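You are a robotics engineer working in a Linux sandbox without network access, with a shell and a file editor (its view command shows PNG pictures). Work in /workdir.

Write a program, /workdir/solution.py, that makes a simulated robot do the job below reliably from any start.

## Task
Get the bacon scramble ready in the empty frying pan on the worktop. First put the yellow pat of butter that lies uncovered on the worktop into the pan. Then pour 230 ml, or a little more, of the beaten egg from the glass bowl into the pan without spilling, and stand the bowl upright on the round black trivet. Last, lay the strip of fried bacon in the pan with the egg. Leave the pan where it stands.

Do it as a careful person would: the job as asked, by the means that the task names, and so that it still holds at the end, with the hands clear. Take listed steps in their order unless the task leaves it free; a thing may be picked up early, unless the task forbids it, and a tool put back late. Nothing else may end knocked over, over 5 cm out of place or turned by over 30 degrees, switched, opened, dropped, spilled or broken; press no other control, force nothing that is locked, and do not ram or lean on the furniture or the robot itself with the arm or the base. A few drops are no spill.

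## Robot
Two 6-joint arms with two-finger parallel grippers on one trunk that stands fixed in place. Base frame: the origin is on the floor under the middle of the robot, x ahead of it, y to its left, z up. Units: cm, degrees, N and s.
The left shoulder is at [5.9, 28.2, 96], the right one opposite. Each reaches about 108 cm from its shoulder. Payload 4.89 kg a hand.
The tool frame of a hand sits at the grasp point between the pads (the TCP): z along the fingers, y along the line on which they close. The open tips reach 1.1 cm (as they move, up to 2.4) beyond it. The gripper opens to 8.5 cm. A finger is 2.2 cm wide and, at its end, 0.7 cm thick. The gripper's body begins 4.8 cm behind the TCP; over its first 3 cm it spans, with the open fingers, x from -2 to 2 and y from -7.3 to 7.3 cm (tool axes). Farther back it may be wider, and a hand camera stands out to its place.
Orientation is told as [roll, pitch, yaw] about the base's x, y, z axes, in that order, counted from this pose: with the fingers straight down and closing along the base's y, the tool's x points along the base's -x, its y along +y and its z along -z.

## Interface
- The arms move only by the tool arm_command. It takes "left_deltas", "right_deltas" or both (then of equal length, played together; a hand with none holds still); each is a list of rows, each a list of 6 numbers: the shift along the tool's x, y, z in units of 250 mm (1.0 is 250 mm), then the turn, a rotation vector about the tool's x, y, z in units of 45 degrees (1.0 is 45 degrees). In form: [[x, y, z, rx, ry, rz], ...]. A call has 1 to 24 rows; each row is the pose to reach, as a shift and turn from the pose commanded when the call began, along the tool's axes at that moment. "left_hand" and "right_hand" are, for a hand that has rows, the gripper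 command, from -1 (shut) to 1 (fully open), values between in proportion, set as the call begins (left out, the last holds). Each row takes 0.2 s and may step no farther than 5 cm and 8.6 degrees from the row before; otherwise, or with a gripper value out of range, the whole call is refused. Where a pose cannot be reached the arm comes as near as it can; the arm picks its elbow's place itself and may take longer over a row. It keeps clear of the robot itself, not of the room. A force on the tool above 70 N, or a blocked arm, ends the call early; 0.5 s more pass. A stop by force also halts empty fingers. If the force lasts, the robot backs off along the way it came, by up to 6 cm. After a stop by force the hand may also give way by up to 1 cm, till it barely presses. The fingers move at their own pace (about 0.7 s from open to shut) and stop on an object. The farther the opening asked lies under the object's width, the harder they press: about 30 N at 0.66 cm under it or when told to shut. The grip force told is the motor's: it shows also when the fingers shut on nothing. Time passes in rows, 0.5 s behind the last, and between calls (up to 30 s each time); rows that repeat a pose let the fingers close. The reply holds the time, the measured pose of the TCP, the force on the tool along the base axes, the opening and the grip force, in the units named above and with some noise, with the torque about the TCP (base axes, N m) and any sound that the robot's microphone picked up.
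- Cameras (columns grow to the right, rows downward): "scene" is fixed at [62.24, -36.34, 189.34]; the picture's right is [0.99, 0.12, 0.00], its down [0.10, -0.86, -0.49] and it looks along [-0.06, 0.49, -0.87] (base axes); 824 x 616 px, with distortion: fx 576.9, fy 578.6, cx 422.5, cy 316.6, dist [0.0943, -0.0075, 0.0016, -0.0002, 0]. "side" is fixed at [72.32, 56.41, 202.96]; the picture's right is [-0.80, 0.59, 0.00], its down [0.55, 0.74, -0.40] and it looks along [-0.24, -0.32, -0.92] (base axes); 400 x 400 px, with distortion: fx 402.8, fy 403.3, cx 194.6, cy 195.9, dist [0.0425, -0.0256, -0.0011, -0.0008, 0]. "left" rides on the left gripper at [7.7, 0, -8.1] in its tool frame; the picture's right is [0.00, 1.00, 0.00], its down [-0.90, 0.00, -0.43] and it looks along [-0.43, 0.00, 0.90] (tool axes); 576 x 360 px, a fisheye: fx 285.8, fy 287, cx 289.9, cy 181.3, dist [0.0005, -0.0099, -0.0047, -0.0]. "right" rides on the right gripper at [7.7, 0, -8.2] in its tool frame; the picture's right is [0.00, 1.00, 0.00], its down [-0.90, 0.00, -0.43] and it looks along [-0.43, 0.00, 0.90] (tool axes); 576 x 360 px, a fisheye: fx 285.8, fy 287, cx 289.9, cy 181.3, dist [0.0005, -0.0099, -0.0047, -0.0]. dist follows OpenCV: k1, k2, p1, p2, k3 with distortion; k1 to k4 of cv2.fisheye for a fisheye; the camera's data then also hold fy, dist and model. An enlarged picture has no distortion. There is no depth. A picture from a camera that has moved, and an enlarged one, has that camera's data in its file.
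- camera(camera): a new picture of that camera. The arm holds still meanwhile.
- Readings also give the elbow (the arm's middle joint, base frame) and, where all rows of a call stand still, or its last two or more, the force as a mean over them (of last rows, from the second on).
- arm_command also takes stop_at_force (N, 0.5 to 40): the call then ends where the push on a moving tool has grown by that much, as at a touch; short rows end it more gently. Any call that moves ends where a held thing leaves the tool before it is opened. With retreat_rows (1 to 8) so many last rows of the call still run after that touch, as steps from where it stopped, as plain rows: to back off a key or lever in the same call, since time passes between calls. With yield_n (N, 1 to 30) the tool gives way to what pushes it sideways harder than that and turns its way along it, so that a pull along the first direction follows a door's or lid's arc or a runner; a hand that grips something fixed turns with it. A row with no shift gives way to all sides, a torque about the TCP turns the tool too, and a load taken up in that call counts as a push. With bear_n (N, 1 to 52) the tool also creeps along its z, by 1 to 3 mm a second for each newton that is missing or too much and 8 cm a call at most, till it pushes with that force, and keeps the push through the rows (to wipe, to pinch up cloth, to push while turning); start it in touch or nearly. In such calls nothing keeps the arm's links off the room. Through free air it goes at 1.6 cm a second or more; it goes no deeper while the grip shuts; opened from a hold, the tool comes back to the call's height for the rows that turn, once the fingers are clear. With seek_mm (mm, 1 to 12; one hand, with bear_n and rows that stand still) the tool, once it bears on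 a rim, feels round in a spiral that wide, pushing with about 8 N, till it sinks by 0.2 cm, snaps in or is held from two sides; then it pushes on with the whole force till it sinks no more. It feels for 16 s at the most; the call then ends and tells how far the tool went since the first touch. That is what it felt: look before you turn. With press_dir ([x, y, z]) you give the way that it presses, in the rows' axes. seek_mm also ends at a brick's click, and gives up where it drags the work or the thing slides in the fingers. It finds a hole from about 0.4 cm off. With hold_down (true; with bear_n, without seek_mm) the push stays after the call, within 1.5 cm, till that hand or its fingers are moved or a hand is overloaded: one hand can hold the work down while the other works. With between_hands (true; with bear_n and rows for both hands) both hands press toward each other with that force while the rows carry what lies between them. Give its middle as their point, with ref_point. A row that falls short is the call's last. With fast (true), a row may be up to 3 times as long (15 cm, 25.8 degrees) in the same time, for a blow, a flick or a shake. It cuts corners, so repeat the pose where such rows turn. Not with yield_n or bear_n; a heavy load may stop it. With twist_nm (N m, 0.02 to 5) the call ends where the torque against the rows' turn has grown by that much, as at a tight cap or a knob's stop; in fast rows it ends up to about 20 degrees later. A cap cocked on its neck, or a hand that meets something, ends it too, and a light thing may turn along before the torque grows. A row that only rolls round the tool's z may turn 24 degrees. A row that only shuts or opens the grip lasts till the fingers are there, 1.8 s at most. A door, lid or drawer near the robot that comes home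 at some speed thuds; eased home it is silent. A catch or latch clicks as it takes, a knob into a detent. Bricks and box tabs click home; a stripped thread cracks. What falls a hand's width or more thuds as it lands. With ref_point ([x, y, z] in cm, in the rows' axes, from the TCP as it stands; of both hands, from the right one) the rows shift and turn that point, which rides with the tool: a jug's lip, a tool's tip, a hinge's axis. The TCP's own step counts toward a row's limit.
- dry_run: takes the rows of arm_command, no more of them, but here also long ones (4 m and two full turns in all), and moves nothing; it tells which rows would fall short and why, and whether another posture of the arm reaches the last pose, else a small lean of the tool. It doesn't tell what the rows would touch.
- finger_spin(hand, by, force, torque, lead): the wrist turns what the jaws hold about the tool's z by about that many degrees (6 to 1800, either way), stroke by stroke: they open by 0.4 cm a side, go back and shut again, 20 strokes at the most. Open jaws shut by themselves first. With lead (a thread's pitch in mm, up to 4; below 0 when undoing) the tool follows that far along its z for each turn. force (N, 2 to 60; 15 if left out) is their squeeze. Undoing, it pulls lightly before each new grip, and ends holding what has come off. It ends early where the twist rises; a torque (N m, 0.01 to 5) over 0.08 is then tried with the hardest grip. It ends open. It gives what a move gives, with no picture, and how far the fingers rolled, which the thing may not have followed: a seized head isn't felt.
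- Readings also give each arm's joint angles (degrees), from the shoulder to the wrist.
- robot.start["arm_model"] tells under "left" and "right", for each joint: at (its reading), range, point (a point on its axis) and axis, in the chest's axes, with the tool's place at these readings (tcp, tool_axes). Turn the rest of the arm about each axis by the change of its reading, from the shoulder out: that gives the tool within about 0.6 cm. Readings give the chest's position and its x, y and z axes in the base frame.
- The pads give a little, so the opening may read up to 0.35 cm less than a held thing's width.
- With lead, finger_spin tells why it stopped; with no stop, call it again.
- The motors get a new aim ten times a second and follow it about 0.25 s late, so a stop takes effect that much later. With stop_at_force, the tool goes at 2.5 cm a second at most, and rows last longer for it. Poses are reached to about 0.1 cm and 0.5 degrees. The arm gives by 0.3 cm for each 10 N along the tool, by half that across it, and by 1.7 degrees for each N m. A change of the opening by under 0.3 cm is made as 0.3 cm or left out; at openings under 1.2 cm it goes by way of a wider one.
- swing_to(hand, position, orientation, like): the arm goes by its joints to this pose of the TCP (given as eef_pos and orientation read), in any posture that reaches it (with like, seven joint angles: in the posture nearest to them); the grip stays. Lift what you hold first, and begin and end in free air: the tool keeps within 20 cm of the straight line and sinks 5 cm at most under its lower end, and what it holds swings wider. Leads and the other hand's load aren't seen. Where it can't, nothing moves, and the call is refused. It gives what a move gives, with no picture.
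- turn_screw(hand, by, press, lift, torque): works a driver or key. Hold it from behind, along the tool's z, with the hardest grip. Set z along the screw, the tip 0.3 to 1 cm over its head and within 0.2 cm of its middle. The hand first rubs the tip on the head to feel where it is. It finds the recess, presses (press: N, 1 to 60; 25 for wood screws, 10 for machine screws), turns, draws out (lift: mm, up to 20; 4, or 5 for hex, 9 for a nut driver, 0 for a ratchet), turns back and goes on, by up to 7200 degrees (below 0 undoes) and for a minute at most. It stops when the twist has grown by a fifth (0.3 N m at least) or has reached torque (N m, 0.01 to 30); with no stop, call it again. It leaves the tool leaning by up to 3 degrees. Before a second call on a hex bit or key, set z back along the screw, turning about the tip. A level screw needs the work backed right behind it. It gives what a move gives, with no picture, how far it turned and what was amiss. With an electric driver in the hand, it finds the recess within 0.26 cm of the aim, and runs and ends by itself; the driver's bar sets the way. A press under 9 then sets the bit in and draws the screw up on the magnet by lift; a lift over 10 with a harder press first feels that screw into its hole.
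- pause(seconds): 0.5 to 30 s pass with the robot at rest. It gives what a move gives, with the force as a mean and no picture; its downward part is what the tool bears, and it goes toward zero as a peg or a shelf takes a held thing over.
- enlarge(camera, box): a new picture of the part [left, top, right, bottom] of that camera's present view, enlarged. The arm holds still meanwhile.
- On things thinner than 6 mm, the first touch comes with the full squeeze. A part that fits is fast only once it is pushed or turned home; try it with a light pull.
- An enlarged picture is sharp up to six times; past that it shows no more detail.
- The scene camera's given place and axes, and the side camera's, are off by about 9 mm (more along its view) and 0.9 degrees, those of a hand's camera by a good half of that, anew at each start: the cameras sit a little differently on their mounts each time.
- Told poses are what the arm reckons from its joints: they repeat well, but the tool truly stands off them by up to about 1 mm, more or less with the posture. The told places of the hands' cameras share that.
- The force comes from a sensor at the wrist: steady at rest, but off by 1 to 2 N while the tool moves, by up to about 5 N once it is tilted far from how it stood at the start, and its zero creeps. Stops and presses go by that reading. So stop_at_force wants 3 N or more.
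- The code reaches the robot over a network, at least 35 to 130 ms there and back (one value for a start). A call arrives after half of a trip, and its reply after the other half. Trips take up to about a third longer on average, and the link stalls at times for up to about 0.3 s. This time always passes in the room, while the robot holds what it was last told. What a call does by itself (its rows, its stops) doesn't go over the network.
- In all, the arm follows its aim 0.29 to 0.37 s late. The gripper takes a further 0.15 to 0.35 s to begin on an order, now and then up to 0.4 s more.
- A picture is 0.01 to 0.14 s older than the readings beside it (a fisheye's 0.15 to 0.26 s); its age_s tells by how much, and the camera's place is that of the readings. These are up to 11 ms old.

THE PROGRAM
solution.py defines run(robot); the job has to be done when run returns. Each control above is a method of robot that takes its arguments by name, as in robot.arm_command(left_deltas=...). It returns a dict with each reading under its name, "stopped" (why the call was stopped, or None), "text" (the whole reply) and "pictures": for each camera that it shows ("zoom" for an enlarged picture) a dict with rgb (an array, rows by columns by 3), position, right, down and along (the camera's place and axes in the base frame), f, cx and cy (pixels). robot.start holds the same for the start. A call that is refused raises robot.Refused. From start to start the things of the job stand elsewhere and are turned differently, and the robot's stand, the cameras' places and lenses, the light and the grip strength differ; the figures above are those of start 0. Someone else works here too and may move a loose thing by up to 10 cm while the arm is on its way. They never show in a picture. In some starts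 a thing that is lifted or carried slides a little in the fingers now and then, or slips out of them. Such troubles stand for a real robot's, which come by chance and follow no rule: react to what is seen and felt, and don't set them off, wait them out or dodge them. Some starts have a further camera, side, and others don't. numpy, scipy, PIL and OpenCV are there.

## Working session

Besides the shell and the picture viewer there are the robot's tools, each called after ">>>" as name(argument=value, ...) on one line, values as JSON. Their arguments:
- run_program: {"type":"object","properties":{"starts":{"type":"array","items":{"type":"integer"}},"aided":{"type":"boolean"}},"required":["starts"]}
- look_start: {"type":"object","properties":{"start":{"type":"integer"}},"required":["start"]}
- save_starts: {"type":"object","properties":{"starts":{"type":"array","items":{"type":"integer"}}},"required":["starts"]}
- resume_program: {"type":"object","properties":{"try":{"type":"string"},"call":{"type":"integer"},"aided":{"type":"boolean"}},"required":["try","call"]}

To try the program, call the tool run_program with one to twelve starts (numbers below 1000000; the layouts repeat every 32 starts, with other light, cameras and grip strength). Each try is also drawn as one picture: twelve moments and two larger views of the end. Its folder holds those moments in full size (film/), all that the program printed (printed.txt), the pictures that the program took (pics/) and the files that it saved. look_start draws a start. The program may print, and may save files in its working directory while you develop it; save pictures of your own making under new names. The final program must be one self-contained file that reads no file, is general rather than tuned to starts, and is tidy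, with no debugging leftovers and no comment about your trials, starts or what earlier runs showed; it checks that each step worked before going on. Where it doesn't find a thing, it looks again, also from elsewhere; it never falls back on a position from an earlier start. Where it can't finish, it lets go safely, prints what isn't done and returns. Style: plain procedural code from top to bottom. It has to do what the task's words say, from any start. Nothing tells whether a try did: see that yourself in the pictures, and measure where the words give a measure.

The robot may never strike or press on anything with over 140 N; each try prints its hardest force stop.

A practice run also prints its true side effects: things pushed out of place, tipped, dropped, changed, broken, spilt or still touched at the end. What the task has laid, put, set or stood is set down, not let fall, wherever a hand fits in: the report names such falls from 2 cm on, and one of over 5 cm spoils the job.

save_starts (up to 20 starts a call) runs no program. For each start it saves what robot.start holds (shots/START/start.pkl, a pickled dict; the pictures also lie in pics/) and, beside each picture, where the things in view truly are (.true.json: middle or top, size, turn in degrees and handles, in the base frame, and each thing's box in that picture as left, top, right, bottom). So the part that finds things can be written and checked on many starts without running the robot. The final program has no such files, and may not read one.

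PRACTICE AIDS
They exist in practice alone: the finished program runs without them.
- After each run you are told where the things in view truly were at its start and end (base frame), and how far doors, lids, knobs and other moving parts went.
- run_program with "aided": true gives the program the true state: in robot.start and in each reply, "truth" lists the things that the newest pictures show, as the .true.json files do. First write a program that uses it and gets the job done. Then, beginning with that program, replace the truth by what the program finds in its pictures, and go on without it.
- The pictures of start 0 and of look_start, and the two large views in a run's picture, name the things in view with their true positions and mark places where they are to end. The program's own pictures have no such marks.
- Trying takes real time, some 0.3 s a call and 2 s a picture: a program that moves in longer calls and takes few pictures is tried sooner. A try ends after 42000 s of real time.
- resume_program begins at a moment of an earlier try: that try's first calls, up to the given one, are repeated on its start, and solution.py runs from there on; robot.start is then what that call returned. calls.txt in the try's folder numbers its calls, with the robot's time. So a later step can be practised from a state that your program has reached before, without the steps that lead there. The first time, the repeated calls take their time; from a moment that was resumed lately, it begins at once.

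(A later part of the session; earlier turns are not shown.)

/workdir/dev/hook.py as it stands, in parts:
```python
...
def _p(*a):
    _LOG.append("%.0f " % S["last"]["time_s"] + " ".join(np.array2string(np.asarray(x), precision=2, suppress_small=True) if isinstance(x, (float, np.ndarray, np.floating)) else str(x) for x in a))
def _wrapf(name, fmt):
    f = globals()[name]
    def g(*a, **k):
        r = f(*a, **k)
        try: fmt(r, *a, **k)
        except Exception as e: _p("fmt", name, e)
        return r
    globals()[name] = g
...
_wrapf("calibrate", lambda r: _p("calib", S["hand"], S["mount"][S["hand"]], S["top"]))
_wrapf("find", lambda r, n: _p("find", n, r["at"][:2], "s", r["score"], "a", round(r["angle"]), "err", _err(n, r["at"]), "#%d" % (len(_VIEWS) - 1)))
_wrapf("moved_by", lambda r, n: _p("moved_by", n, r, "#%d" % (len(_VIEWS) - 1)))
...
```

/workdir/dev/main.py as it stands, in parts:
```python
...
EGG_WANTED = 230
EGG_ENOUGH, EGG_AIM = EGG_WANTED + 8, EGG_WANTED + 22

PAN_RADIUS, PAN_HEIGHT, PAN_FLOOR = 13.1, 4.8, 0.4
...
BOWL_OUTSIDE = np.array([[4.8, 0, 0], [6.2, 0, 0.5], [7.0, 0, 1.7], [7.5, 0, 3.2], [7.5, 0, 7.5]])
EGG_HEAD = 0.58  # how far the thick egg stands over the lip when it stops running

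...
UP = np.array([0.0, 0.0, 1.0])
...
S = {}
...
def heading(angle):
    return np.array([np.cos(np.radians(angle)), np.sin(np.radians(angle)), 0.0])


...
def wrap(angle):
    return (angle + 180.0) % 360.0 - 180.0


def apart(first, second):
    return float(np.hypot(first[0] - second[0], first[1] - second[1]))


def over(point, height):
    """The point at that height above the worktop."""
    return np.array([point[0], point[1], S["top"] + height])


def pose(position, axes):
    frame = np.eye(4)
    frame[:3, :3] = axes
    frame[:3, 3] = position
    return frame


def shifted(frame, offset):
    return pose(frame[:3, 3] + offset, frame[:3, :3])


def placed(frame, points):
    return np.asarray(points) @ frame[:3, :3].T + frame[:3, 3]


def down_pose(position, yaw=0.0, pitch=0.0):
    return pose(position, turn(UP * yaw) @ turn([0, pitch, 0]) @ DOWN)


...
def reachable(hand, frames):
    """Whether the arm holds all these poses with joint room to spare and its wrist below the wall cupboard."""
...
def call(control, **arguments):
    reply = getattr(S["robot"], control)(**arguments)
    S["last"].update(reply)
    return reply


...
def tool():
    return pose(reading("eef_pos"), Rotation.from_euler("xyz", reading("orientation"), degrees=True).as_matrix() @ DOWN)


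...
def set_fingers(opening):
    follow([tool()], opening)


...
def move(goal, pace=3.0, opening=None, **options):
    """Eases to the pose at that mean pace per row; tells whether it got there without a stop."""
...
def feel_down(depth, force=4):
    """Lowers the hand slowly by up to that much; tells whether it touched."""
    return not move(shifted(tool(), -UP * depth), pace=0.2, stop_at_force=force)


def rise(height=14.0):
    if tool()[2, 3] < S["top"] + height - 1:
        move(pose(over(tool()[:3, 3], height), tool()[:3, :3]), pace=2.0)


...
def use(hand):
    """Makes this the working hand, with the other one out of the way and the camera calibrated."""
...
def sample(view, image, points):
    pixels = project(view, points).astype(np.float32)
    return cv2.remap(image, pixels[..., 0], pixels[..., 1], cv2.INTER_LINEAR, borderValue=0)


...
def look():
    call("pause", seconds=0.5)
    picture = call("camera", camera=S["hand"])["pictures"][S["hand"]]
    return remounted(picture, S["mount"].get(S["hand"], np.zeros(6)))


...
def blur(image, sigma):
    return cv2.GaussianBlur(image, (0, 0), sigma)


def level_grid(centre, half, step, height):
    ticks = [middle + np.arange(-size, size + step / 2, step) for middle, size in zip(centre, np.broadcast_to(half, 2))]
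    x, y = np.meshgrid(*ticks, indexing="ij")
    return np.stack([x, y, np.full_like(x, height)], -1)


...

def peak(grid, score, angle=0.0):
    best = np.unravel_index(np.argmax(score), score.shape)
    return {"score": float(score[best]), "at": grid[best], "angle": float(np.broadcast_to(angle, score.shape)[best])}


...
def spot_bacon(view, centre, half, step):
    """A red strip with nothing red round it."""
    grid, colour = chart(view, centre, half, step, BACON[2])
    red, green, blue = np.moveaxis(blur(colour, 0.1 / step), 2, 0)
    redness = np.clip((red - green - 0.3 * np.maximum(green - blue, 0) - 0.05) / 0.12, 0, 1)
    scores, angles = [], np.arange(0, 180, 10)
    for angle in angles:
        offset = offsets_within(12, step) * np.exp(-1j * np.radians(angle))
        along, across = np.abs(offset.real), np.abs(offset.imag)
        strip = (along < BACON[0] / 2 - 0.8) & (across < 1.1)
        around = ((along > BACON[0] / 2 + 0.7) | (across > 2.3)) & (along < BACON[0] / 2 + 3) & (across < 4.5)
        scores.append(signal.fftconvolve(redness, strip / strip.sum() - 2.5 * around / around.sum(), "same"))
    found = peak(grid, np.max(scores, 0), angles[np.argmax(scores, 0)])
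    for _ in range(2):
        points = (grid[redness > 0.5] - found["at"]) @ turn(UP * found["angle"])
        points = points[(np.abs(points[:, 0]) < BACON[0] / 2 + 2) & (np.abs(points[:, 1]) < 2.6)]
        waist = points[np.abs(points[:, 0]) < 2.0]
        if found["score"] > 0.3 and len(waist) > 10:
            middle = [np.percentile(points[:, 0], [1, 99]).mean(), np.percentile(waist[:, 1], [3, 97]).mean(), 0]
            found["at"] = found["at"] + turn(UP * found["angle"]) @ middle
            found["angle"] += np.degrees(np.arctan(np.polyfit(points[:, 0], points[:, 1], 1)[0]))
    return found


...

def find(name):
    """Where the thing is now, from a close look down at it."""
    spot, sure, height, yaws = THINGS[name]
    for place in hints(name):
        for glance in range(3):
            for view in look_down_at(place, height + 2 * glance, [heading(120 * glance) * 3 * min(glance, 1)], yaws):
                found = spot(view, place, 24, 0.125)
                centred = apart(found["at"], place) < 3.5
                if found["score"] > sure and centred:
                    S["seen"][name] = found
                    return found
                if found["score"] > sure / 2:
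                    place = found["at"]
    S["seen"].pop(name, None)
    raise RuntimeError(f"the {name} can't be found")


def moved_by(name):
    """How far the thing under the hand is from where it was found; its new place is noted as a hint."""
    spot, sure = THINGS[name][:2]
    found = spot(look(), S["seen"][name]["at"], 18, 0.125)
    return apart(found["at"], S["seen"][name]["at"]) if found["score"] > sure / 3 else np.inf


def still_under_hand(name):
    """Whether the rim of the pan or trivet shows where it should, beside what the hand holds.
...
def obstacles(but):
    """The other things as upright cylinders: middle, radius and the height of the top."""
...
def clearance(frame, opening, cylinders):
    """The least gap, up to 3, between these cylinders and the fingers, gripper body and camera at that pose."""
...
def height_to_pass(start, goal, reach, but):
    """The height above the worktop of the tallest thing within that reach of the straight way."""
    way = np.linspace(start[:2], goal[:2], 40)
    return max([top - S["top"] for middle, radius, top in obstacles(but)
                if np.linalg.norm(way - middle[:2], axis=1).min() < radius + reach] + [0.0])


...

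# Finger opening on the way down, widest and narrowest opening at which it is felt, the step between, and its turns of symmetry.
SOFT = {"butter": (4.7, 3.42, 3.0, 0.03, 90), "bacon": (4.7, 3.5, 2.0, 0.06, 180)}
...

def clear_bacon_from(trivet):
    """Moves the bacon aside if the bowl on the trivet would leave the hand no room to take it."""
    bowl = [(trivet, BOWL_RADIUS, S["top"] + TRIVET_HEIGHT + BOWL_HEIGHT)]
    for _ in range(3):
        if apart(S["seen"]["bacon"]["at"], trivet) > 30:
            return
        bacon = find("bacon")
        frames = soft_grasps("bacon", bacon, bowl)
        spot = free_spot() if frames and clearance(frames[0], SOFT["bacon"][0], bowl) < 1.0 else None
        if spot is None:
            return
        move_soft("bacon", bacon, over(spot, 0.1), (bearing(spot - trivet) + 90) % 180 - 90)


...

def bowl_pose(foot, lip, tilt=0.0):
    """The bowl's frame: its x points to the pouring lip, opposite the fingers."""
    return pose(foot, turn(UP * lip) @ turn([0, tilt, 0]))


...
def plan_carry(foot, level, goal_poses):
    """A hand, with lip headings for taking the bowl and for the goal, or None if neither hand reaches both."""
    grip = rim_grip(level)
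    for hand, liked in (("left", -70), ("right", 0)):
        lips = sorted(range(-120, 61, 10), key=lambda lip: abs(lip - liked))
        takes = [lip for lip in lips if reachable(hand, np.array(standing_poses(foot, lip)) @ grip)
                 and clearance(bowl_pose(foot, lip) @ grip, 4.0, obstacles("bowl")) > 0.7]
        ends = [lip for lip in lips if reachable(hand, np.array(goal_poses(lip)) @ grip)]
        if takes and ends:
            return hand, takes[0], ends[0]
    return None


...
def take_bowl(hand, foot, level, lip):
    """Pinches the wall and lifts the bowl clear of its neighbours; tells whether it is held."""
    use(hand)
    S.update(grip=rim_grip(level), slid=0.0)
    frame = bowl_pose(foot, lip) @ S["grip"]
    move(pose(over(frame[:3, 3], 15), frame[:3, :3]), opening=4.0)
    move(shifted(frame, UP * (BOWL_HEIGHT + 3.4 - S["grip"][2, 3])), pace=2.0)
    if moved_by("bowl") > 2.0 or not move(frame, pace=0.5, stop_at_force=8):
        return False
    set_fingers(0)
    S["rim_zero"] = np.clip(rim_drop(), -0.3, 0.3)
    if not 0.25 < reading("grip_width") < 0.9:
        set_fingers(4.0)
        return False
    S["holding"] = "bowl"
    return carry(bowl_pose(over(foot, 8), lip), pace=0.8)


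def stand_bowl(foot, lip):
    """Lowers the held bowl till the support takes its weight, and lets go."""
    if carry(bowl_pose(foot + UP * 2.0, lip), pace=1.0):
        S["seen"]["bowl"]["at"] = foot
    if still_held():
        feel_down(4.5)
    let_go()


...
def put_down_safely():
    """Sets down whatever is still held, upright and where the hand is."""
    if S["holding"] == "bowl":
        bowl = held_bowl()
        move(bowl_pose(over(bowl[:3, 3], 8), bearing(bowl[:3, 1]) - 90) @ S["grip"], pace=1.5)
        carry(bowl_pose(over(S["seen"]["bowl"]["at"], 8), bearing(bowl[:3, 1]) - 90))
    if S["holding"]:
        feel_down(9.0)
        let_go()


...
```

```bash
cd /workdir/dev && python3 - <<'EOF'
s=open('main.py').read()
def sub(a,b,n=1):
    global s
    assert s.count(a)>=1,a
    s=s.replace(a,b)
sub('EGG_WANTED + 8, EGG_WANTED + 22','EGG_WANTED + 7, EGG_WANTED + 20'); sub('EGG_HEAD = 0.58','EGG_HEAD = 0.65')
sub('''def find(name):
    """Where the thing is now, from a close look down at it."""''','''def search(name):
    """Where the thing is now, from a close look down at it; None if no view shows it."""''')
sub('''    S["seen"].pop(name, None)
    raise RuntimeError(f"the {name} can't be found")
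''','''    S["seen"].pop(name, None)
    return None


def find(name):
    found = search(name)
    if found is None:
        raise RuntimeError(f"the {name} can't be found")
    return found
''')
sub('''    """How far the thing under the hand is from where it was found; its new place is noted as a hint."""''','''    """How far the thing under the hand is from where it was found."""''')
sub('''    red, green, blue = np.moveaxis(blur(colour, 0.1 / step), 2, 0)
    redness = np.clip((red - green - 0.3 * np.maximum(green - blue, 0) - 0.05) / 0.12, 0, 1)
''','''    redness = np.clip((red_excess(blur(colour, 0.1 / step)) - 0.05) / 0.12, 0, 1)
''')
sub('''def peak(grid''','''def red_excess(colour):
    return colour[..., 0] - colour[..., 1] - 0.3 * np.maximum(colour[..., 1] - colour[..., 2], 0)


def peak(grid''')
old=s[s.index('# Finger opening on the way down'):s.index('def clear_bacon_from(')]
new='''# The openings between which each is felt for, the step, the squeeze (N) that holds it unharmed, and its turn of symmetry.
SOFT = {"butter": (3.42, 2.9, 0.03, 1.9, 90), "bacon": (3.4, 2.0, 0.05, 2.7, 180)}
SOFT_OPENING = 4.7


def soft_grasps(name, thing, cylinders):
    """Reachable poses for the left hand to take the thing, the roomiest first."""
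    yaws = [wrap(thing["angle"] + extra) for extra in range(0, 360, SOFT[name][4])]
    frames = [down_pose(over(thing["at"], 2.5), yaw) for yaw in sorted(yaws, key=abs) if abs(yaw) < 140]
    frames = [frame for frame in frames if reachable("left", [frame, shifted(frame, UP * 11)])]
    return sorted(frames, key=lambda frame: -min(clearance(frame, SOFT_OPENING, cylinders), 1.5))


def squeeze():
    return call("pause", seconds=0.5)[S["hand"] + "_finger_force"]


def pinch_gently(name):
    """Narrows the fingers step by step till they just hold. Each step starts wider, as small changes are left out."""
    widest, narrowest, step, force, _ = SOFT[name]
    for opening in np.arange(widest, narrowest, -step):
        set_fingers(opening + 0.36)
        set_fingers(opening)
        if squeeze() > force - 1.0 and np.mean([squeeze() for _ in range(3)]) > force:
            return True
    return False


def take_soft(name, thing):
    """Takes hold of the thing on the worktop; gives how far its underside is below the TCP, or None if that failed."""
    frames = soft_grasps(name, thing, obstacles(name))
    if not frames:
        raise RuntimeError(f"the {name} is out of reach")
    frame = frames[0]
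    use("left")
    move(shifted(frame, UP * 11), opening=SOFT_OPENING)
    move(shifted(frame, UP * 4), pace=2.0)
    if moved_by(name) > 0.8:
        return None
    move(shifted(frame, UP * 1.0), pace=1.0)
    if not feel_down(2.2) or tool()[2, 3] > frame[2, 3] + 0.1:
        return None
    surface = tool()[2, 3] - 2.1
    move(pose([frame[0, 3], frame[1, 3], surface + 2.5], frame[:3, :3]), pace=0.2)
    if not pinch_gently(name):
        set_fingers(SOFT_OPENING)
        return None
    S["holding"] = name
    return tool()[2, 3] - surface


def let_go(opening):
    set_fingers(opening)
    S["holding"] = None
    rise()


def bacon_in_fingers():
    view = look()
    strip = placed(tool(), level_grid((3, 0), (1.5, 0.7), 0.1, 2.0))
    colour = sample(view, view["rgb"], strip).astype(np.float32)
    return np.mean(red_excess(colour) > 0.12 * colour[..., 0] + 2) > 0.3


def move_soft(name, thing, goal, yaw, onto=None):
    """Lays the thing with its underside at the goal, or back if what it goes onto has been moved; tells whether it got there."""
    hang = take_soft(name, thing)
    if hang is None:
        return False
    origin, end = tool(), down_pose(goal + UP * hang, yaw)
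    height = height_to_pass(thing["at"], goal, 9.5 if name == "bacon" else 4.5, name) + 1.5 + hang
    lifted, across = (pose(over(frame[:3, 3], height), frame[:3, :3]) for frame in (origin, end))
    arrived = move(lifted, pace=1.0) and move(across, pace=2.0)
    if arrived or "left the tool" not in S["last"]["stopped"]:
        arrived = arrived and (onto is None or still_under_hand(onto))
        if not arrived:
            move(lifted, pace=2.0)
        if move(shifted(end if arrived else origin, UP * 1.0), pace=1.0):
            feel_down(1.0)
    arrived = arrived and (name != "bacon" or bacon_in_fingers())
    let_go(SOFT_OPENING)
    if arrived:
        thing["at"] = goal
    return arrived


def put_butter_in_pan():
    for name in ("bowl", "trivet", "bacon"):
        find(name)
    for attempt in range(8):
        pan, butter = find("pan")["at"], find("butter")
        if apart(butter["at"], pan) < PAN_RADIUS - 2:
            S["butter_aside"] = S["seen"].pop("butter")["at"][1] - pan[1]
            return
        if attempt < 7:
            move_soft("butter", butter, over(pan + heading(90) * 5.5, PAN_FLOOR + 0.1), 0, onto="pan")
    raise RuntimeError("the butter didn't get into the pan")


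def lay_bacon_in_pan():
    """The bacon sinks out of sight in the egg, so it is checked in the fingers before and after they open."""
    aside = np.clip(S["butter_aside"] - np.copysign(7.5, S["butter_aside"]), -4.5, 4.5)
    over_pan = False
    for _ in range(7):
        pan, bacon = find("pan")["at"], search("bacon")
        if bacon is None and over_pan:
            print("The bacon left the fingers over the pan and shows nowhere else.")
            return
        if bacon is None:
            raise RuntimeError("the bacon can't be found")
        if apart(bacon["at"], pan) < PAN_RADIUS - 4:
            return
        if move_soft("bacon", bacon, over(pan + heading(90) * aside, PAN_FLOOR + 1.1), 0, onto="pan"):
            if bacon_in_fingers():
                raise RuntimeError("the bacon clings to the fingers")
            return
        over_pan = apart(tool()[:3, 3], pan) < PAN_RADIUS
    raise RuntimeError("the bacon didn't get into the pan")


'''
s=s.replace(old,new)
sub('SOFT["bacon"][0]','SOFT_OPENING')
sub('''        feel_down(4.5)
    let_go()''','''        feel_down(4.5)
    let_go(BOWL_OPENING)''')
sub('''        feel_down(9.0)
        let_go()''','''        feel_down(9.0)
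        let_go(SOFT_OPENING)''')
sub('@ grip, 4.0, obstacles','@ grip, BOWL_OPENING, obstacles'); sub('opening=4.0','opening=BOWL_OPENING'); sub('set_fingers(4.0)','set_fingers(BOWL_OPENING)')
sub('''def bowl_pose(foot''','''BOWL_OPENING = 4.0


def bowl_pose(foot''')
open('main.py','w').write(s)
h=open('hook.py').read()
h=h.replace('_wrapf("find", lambda r, n: _p(','_wrapf("bacon_in_fingers", lambda r: _p("in fingers", r, "#%d" % (len(_VIEWS) - 1)))\n_wrapf("search", lambda r, n: _p("NOTFOUND", n) if r is None else _p(')
open('hook.py','w').write(h)
EOF
cat > sm.sh <<'EOF'
#!/bin/bash
# one-line digest of each run folder's trace
for d in /workdir/runs/$1*; do echo -n "$(basename $d): "; grep "STOP\|slid\|under.*False\|pinch\|plan\|poured\|NOTF\|fingers\|free\|fmt\|moved_by .* \([3-9]\|inf\|[0-9][0-9]\)\|moved_by b[au].* [12]\.\|feel False 9[6-9]" $d/trace.txt | sed 's/stopped in row//; s/(left hand)://; s/the held thing //; s/resid.*#/#/; s/  */ /g' | cut -c1-75 | awk '{printf "%s; ", $0} END{print ""}'; done
EOF
chmod +x sm.sh; cd ..; cat dev/main.py dev/hook.py > solution.py; python3 -c "import solution"
```

```text
(no output)
```

>>> run_program(starts=[1,2,3,4,7,8])

```text
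start 1: the program ran to its end; ended at 347 s after 201 calls; force stops 0; side effects: none; picture: runs/010_start1/film.png
truly, at the start (base frame, cm): pat of butter middle [53.0, 0.0, 91.7]; pan top [62.4, 40.6, 91.4], turned 88.0 degrees; glass mixing bowl middle [74.9, 12.3, 94.8], turned -178.0 degrees; frying pan middle [62.7, 50.1, 95.2], turned 88.0 degrees; trivet top [46.8, -27.7, 92.8], turned -180.0 degrees; strip of fried bacon middle [43.4, 13.6, 91.3], turned -60.0 degrees; trivet middle [46.8, -27.7, 91.9], turned -180.0 degrees
truly, at the end (base frame, cm): pat of butter middle [62.8, 49.4, 92.1]; pan top [62.4, 40.6, 91.4], turned 88.0 degrees; glass mixing bowl middle [46.7, -27.7, 96.6], turned 177.0 degrees; frying pan middle [62.7, 50.1, 95.2], turned 88.0 degrees; trivet top [46.8, -27.7, 92.8], turned -179.0 degrees; strip of fried bacon middle [43.4, 13.6, 91.3], turned -60.0 degrees; dish cloth middle [51.0, -70.3, 91.1], its own corners [[38.9, -60.8, 91.1], [41.0, -81.2, 91.1], [61.7, -79.2, 91.5], [59.6, -58.9, 91.1]], 100% lying open; trivet middle [46.8, -27.7, 91.9], turned -179.0 degrees
truly, parts that move: toaster browning dial turns from 0 (shut) to 250 (open) degrees: 100 at the start, 100 to 100 on the way, 100 at the end; top drawer slides from 0 (shut) to 630 (open) mm: 0 at the start, 0 to 0 on the way, 0 at the end; toaster cancel button slides from 0 (shut) to 2 (open) mm: -0 at the start, -0 to -0 on the way, -0 at the end; toaster lever slides from 0 (shut) to 76 (open) mm: -0 at the start, -0 to -0 on the way, -0 at the end; egg carton lid turns from 0 (shut) to 150 (open) degrees: -0 at the start, -0 to -0 on the way, -0 at the end; second drawer slides from 0 (shut) to 630 (open) mm: 0 at the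 start, 0 to 0 on the way, 0 at the end; range oven dial turns from 0 (shut) to 260 (open) degrees: 0 at the start, 0 to 0 on the way, 0 at the end
Done: put the butter in the pan
Egg poured: 256 ml of 403 ml
Done: pour the egg
Stopped, as row 7 steps farther than a row can; nothing moved. Not done: stand the bowl on the trivet; lay the bacon in the pan

start 2: the program ran to its end; ended at 538 s after 356 calls; force stops 0; side effects: spilled 65 ml or g; something was spilt; picture: runs/010_start2/film.png
truly, at the start (base frame, cm): pat of butter middle [53.0, -5.0, 91.7]; pan top [51.7, 34.4, 91.4], turned 90.0 degrees; glass mixing bowl middle [73.0, 5.0, 94.8], turned -90.0 degrees; frying pan middle [51.7, 44.0, 95.2], turned 90.0 degrees; trivet top [46.1, -20.8, 92.8], turned -125.0 degrees; strip of fried bacon middle [56.1, 6.0, 91.3], turned -39.0 degrees; trivet middle [46.1, -20.8, 91.9], turned -125.0 degrees; toaster browning dial middle [81.7, 43.5, 94.8], turned to 100.0 degrees (shut 0.0, open 250.0); toaster cancel button middle [82.0, 49.5, 94.8], slid to -0.0 (shut 0.0, open 0.2); toaster lever middle [92.6, 46.5, 103.6], slid to -0.0 (shut 0.0, open 7.6)
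truly, at the end (base frame, cm): pat of butter middle [51.6, 40.8, 92.1]; pan top [51.7, 34.4, 91.4], turned 90.0 degrees; glass mixing bowl middle [67.9, 15.2, 94.8], turned -50.0 degrees; frying pan middle [51.7, 44.0, 95.2], turned 90.0 degrees; trivet top [46.1, -20.8, 92.8], turned -125.0 degrees; strip of fried bacon middle [56.1, 6.0, 91.3], turned -39.0 degrees
truly, parts that move: toaster browning dial turns from 0 (shut) to 250 (open) degrees: 100 at the start, 100 to 100 on the way, 100 at the end; toaster cancel button slides from 0 (shut) to 2 (open) mm: -0 at the start, -0 to -0 on the way, -0 at the end; toaster lever slides from 0 (shut) to 76 (open) mm: -0 at the start, -0 to -0 on the way, -0 at the end; top drawer slides from 0 (shut) to 630 (open) mm: 0 at the start, 0 to 0 on the way, 0 at the end; egg carton lid turns from 0 (shut) to 150 (open) degrees: -0 at the start, -0 to -0 on the way, -0 at the end; range oven dial turns from 0 (shut) to 260 (open) degrees: 0 at the start, 0 to 0 on the way, 0 at the end; second drawer slides from 0 (shut) to 630 (open) mm: 0 at the start, 0 to 0 on the way, 0 at the end
Done: put the butter in the pan
Egg poured: 67 ml of 494 ml
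Egg poured: 68 ml of 494 ml
Egg poured: 67 ml of 494 ml
Egg poured: 67 ml of 494 ml
Egg poured: 68 ml of 494 ml
Egg poured: 67 ml of 494 ml
Egg poured: 68 ml of 494 ml
Egg poured: 67 ml of 494 ml
Stopped, as too little egg got into the pan. Not done: pour the egg; stand the bowl on the trivet; lay the bacon in the pan

start 3: the program ran to its end; ended at 260 s after 154 calls; force stops 0; side effects: none; picture: runs/010_start3/film.png
truly, at the start (base frame, cm): pat of butter middle [58.0, 5.0, 91.7]; pan top [68.0, 40.0, 91.4], turned 90.0 degrees; glass mixing bowl middle [83.4, 17.1, 94.8], turned -96.0 degrees; frying pan middle [68.0, 49.5, 95.2], turned 90.0 degrees; trivet top [58.2, -21.2, 92.8], turned -86.0 degrees; strip of fried bacon middle [46.7, 35.8, 91.3], turned 89.0 degrees; trivet middle [58.2, -21.2, 91.9], turned -86.0 degrees; slice of thick bread middle [79.5, -21.0, 93.8]; whisk middle [80.0, 0.1, 93.0], turned 159.0 degrees; toaster browning dial middle [86.7, 53.5, 94.8], turned to 100.0 degrees (shut 0.0, open 250.0)
truly, at the end (base frame, cm): pat of butter middle [68.1, 46.2, 92.1]; pan top [68.0, 40.0, 91.4], turned 90.0 degrees; glass mixing bowl middle [83.4, 17.1, 94.8], turned -97.0 degrees; frying pan middle [68.0, 49.5, 95.2], turned 90.0 degrees; trivet top [58.2, -21.2, 92.8], turned -86.0 degrees; strip of fried bacon middle [46.7, 35.8, 91.3], turned 89.0 degrees; dish cloth middle [56.0, -65.4, 91.1], its own corners [[43.9, -55.8, 91.1], [46.0, -76.2, 91.1], [66.7, -74.2, 91.5], [64.6, -53.9, 91.1]], 100% lying open
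truly, parts that move: toaster browning dial turns from 0 (shut) to 250 (open) degrees: 100 at the start, 100 to 100 on the way, 100 at the end; top drawer slides from 0 (shut) to 630 (open) mm: 0 at the start, 0 to 0 on the way, 0 at the end; toaster cancel button slides from 0 (shut) to 2 (open) mm: -0 at the start, -0 to -0 on the way, -0 at the end; egg carton lid turns from 0 (shut) to 150 (open) degrees: -0 at the start, -0 to -0 on the way, -0 at the end; toaster lever slides from 0 (shut) to 76 (open) mm: -0 at the start, -0 to -0 on the way, -0 at the end; second drawer slides from 0 (shut) to 630 (open) mm: 0 at the start, 0 to 0 on the way, 0 at the end; range oven dial turns from 0 (shut) to 260 (open) degrees: 0 at the start, 0 to 0 on the way, 0 at the end
Done: put the butter in the pan
Egg poured: 251 ml of 484 ml
Done: pour the egg
Stopped, as row 4 steps farther than a row can; nothing moved. Not done: stand the bowl on the trivet; lay the bacon in the pan

start 4: the program ran to its end; ended at 523 s after 303 calls; force stops 0; side effects: none; picture: runs/010_start4/film.png
truly, at the start (base frame, cm): pat of butter middle [58.0, -5.0, 91.7]; pan top [68.0, 30.0, 91.4], turned 90.0 degrees; glass mixing bowl middle [78.0, 5.0, 94.8], turned -90.0 degrees; frying pan middle [68.0, 39.5, 95.2], turned 90.0 degrees; trivet top [51.4, -39.1, 92.8], turned -161.0 degrees; strip of fried bacon middle [47.8, -2.3, 91.3], turned -46.0 degrees; trivet middle [51.4, -39.1, 91.9], turned -161.0 degrees
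truly, at the end (base frame, cm): pat of butter middle [68.1, 34.7, 92.1]; pan top [68.0, 30.0, 91.4], turned 90.0 degrees; glass mixing bowl middle [51.4, -39.4, 96.6], turned -91.0 degrees; frying pan middle [68.0, 39.5, 95.2], turned 90.0 degrees; trivet top [51.4, -39.1, 92.8], turned -161.0 degrees; strip of fried bacon middle [68.0, 27.1, 91.7], turned 7.0 degrees; trivet middle [51.4, -39.1, 91.9], turned -161.0 degrees
truly, parts that move: toaster browning dial turns from 0 (shut) to 250 (open) degrees: 100 at the start, 100 to 100 on the way, 100 at the end; top drawer slides from 0 (shut) to 630 (open) mm: 0 at the start, 0 to 0 on the way, 0 at the end; toaster lever slides from 0 (shut) to 76 (open) mm: -0 at the start, -0 to -0 on the way, -0 at the end; egg carton lid turns from 0 (shut) to 150 (open) degrees: -0 at the start, -0 to -0 on the way, -0 at the end; toaster cancel button slides from 0 (shut) to 2 (open) mm: -0 at the start, -0 to -0 on the way, -0 at the end; range oven dial turns from 0 (shut) to 260 (open) degrees: 0 at the start, 0 to 0 on the way, 0 at the end
Done: put the butter in the pan
Egg poured: 249 ml of 468 ml
Done: pour the egg
Done: stand the bowl on the trivet
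Done: lay the bacon in the pan

start 7: the program ran to its end; ended at 722 s after 421 calls; force stops 0; side effects: none; picture: runs/010_start7/film.png
truly, at the start (base frame, cm): pat of butter middle [58.0, -5.0, 91.7]; pan top [68.0, 31.1, 91.4], turned 179.0 degrees; glass mixing bowl middle [78.0, 5.0, 94.8], turned -90.0 degrees; frying pan middle [58.5, 31.3, 95.2], turned 179.0 degrees; trivet top [49.4, -19.9, 92.8], turned 91.0 degrees; strip of fried bacon middle [57.9, 6.1, 91.3], turned 63.0 degrees; trivet middle [49.4, -19.9, 91.9], turned 91.0 degrees
truly, at the end (base frame, cm): pat of butter middle [68.2, 39.8, 92.1]; pan top [68.0, 31.1, 91.4], turned 179.0 degrees; glass mixing bowl middle [49.4, -20.1, 96.6], turned -92.0 degrees; frying pan middle [58.5, 31.3, 95.2], turned 179.0 degrees; trivet top [49.4, -19.9, 92.8], turned 91.0 degrees; strip of fried bacon middle [67.4, 27.7, 91.7], turned -12.0 degrees
truly, parts that move: toaster browning dial turns from 0 (shut) to 250 (open) degrees: 100 at the start, 100 to 100 on the way, 100 at the end; top drawer slides from 0 (shut) to 630 (open) mm: 0 at the start, 0 to 0 on the way, 0 at the end; toaster cancel button slides from 0 (shut) to 2 (open) mm: -0 at the start, -0 to -0 on the way, -0 at the end; toaster lever slides from 0 (shut) to 76 (open) mm: -0 at the start, -0 to -0 on the way, -0 at the end; egg carton lid turns from 0 (shut) to 150 (open) degrees: -0 at the start, -0 to -0 on the way, -0 at the end; second drawer slides from 0 (shut) to 630 (open) mm: 0 at the start, 0 to 0 on the way, 0 at the end; range oven dial turns from 0 (shut) to 260 (open) degrees: 0 at the start, 0 to 0 on the way, 0 at the end; worktop light switch rocker turns from -7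 (shut) to 7 (open) degrees: 7 at the start, 7 to 7 on the way, 7 at the end
Done: put the butter in the pan
Egg poured: 253 ml of 398 ml
Done: pour the egg
Done: stand the bowl on the trivet
Stopped, as the bacon is out of reach. Not done: lay the bacon in the pan

start 8: the program ran to its end; ended at 585 s after 366 calls; force stops 0; side effects: none; picture: runs/010_start8/film.png
truly, at the start (base frame, cm): pat of butter middle [53.0, -5.0, 91.7]; pan top [59.2, 35.7, 91.4], turned 100.0 degrees; glass mixing bowl middle [75.4, 9.2, 94.8], turned 95.0 degrees; frying pan middle [57.6, 45.1, 95.2], turned 100.0 degrees; trivet top [49.7, -35.6, 92.8], turned -12.0 degrees; strip of fried bacon middle [42.3, -4.9, 91.3], turned 107.0 degrees; trivet middle [49.7, -35.6, 91.9], turned -12.0 degrees; slice of thick bread middle [74.5, -31.0, 93.8]
truly, at the end (base frame, cm): pat of butter middle [59.2, 41.4, 92.1]; pan top [59.2, 35.7, 91.4], turned 100.0 degrees; glass mixing bowl middle [49.8, -35.8, 96.6], turned 96.0 degrees; frying pan middle [57.6, 45.1, 95.2], turned 100.0 degrees; trivet top [49.7, -35.6, 92.8], turned -12.0 degrees; strip of fried bacon middle [59.3, 33.6, 91.7], turned -172.0 degrees; trivet middle [49.7, -35.6, 91.9], turned -12.0 degrees
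truly, parts that move: toaster browning dial turns from 0 (shut) to 250 (open) degrees: 100 at the start, 100 to 100 on the way, 100 at the end; top drawer slides from 0 (shut) to 630 (open) mm: 0 at the start, 0 to 0 on the way, 0 at the end; toaster lever slides from 0 (shut) to 76 (open) mm: -0 at the start, -0 to -0 on the way, -0 at the end; egg carton lid turns from 0 (shut) to 150 (open) degrees: -0 at the start, -0 to -0 on the way, -0 at the end; toaster cancel button slides from 0 (shut) to 2 (open) mm: -0 at the start, -0 to -0 on the way, -0 at the end; range oven dial turns from 0 (shut) to 260 (open) degrees: 0 at the start, 0 to 0 on the way, 0 at the end
Done: put the butter in the pan
Egg poured: 253 ml of 415 ml
Done: pour the egg
Done: stand the bowl on the trivet
Done: lay the bacon in the pan
```

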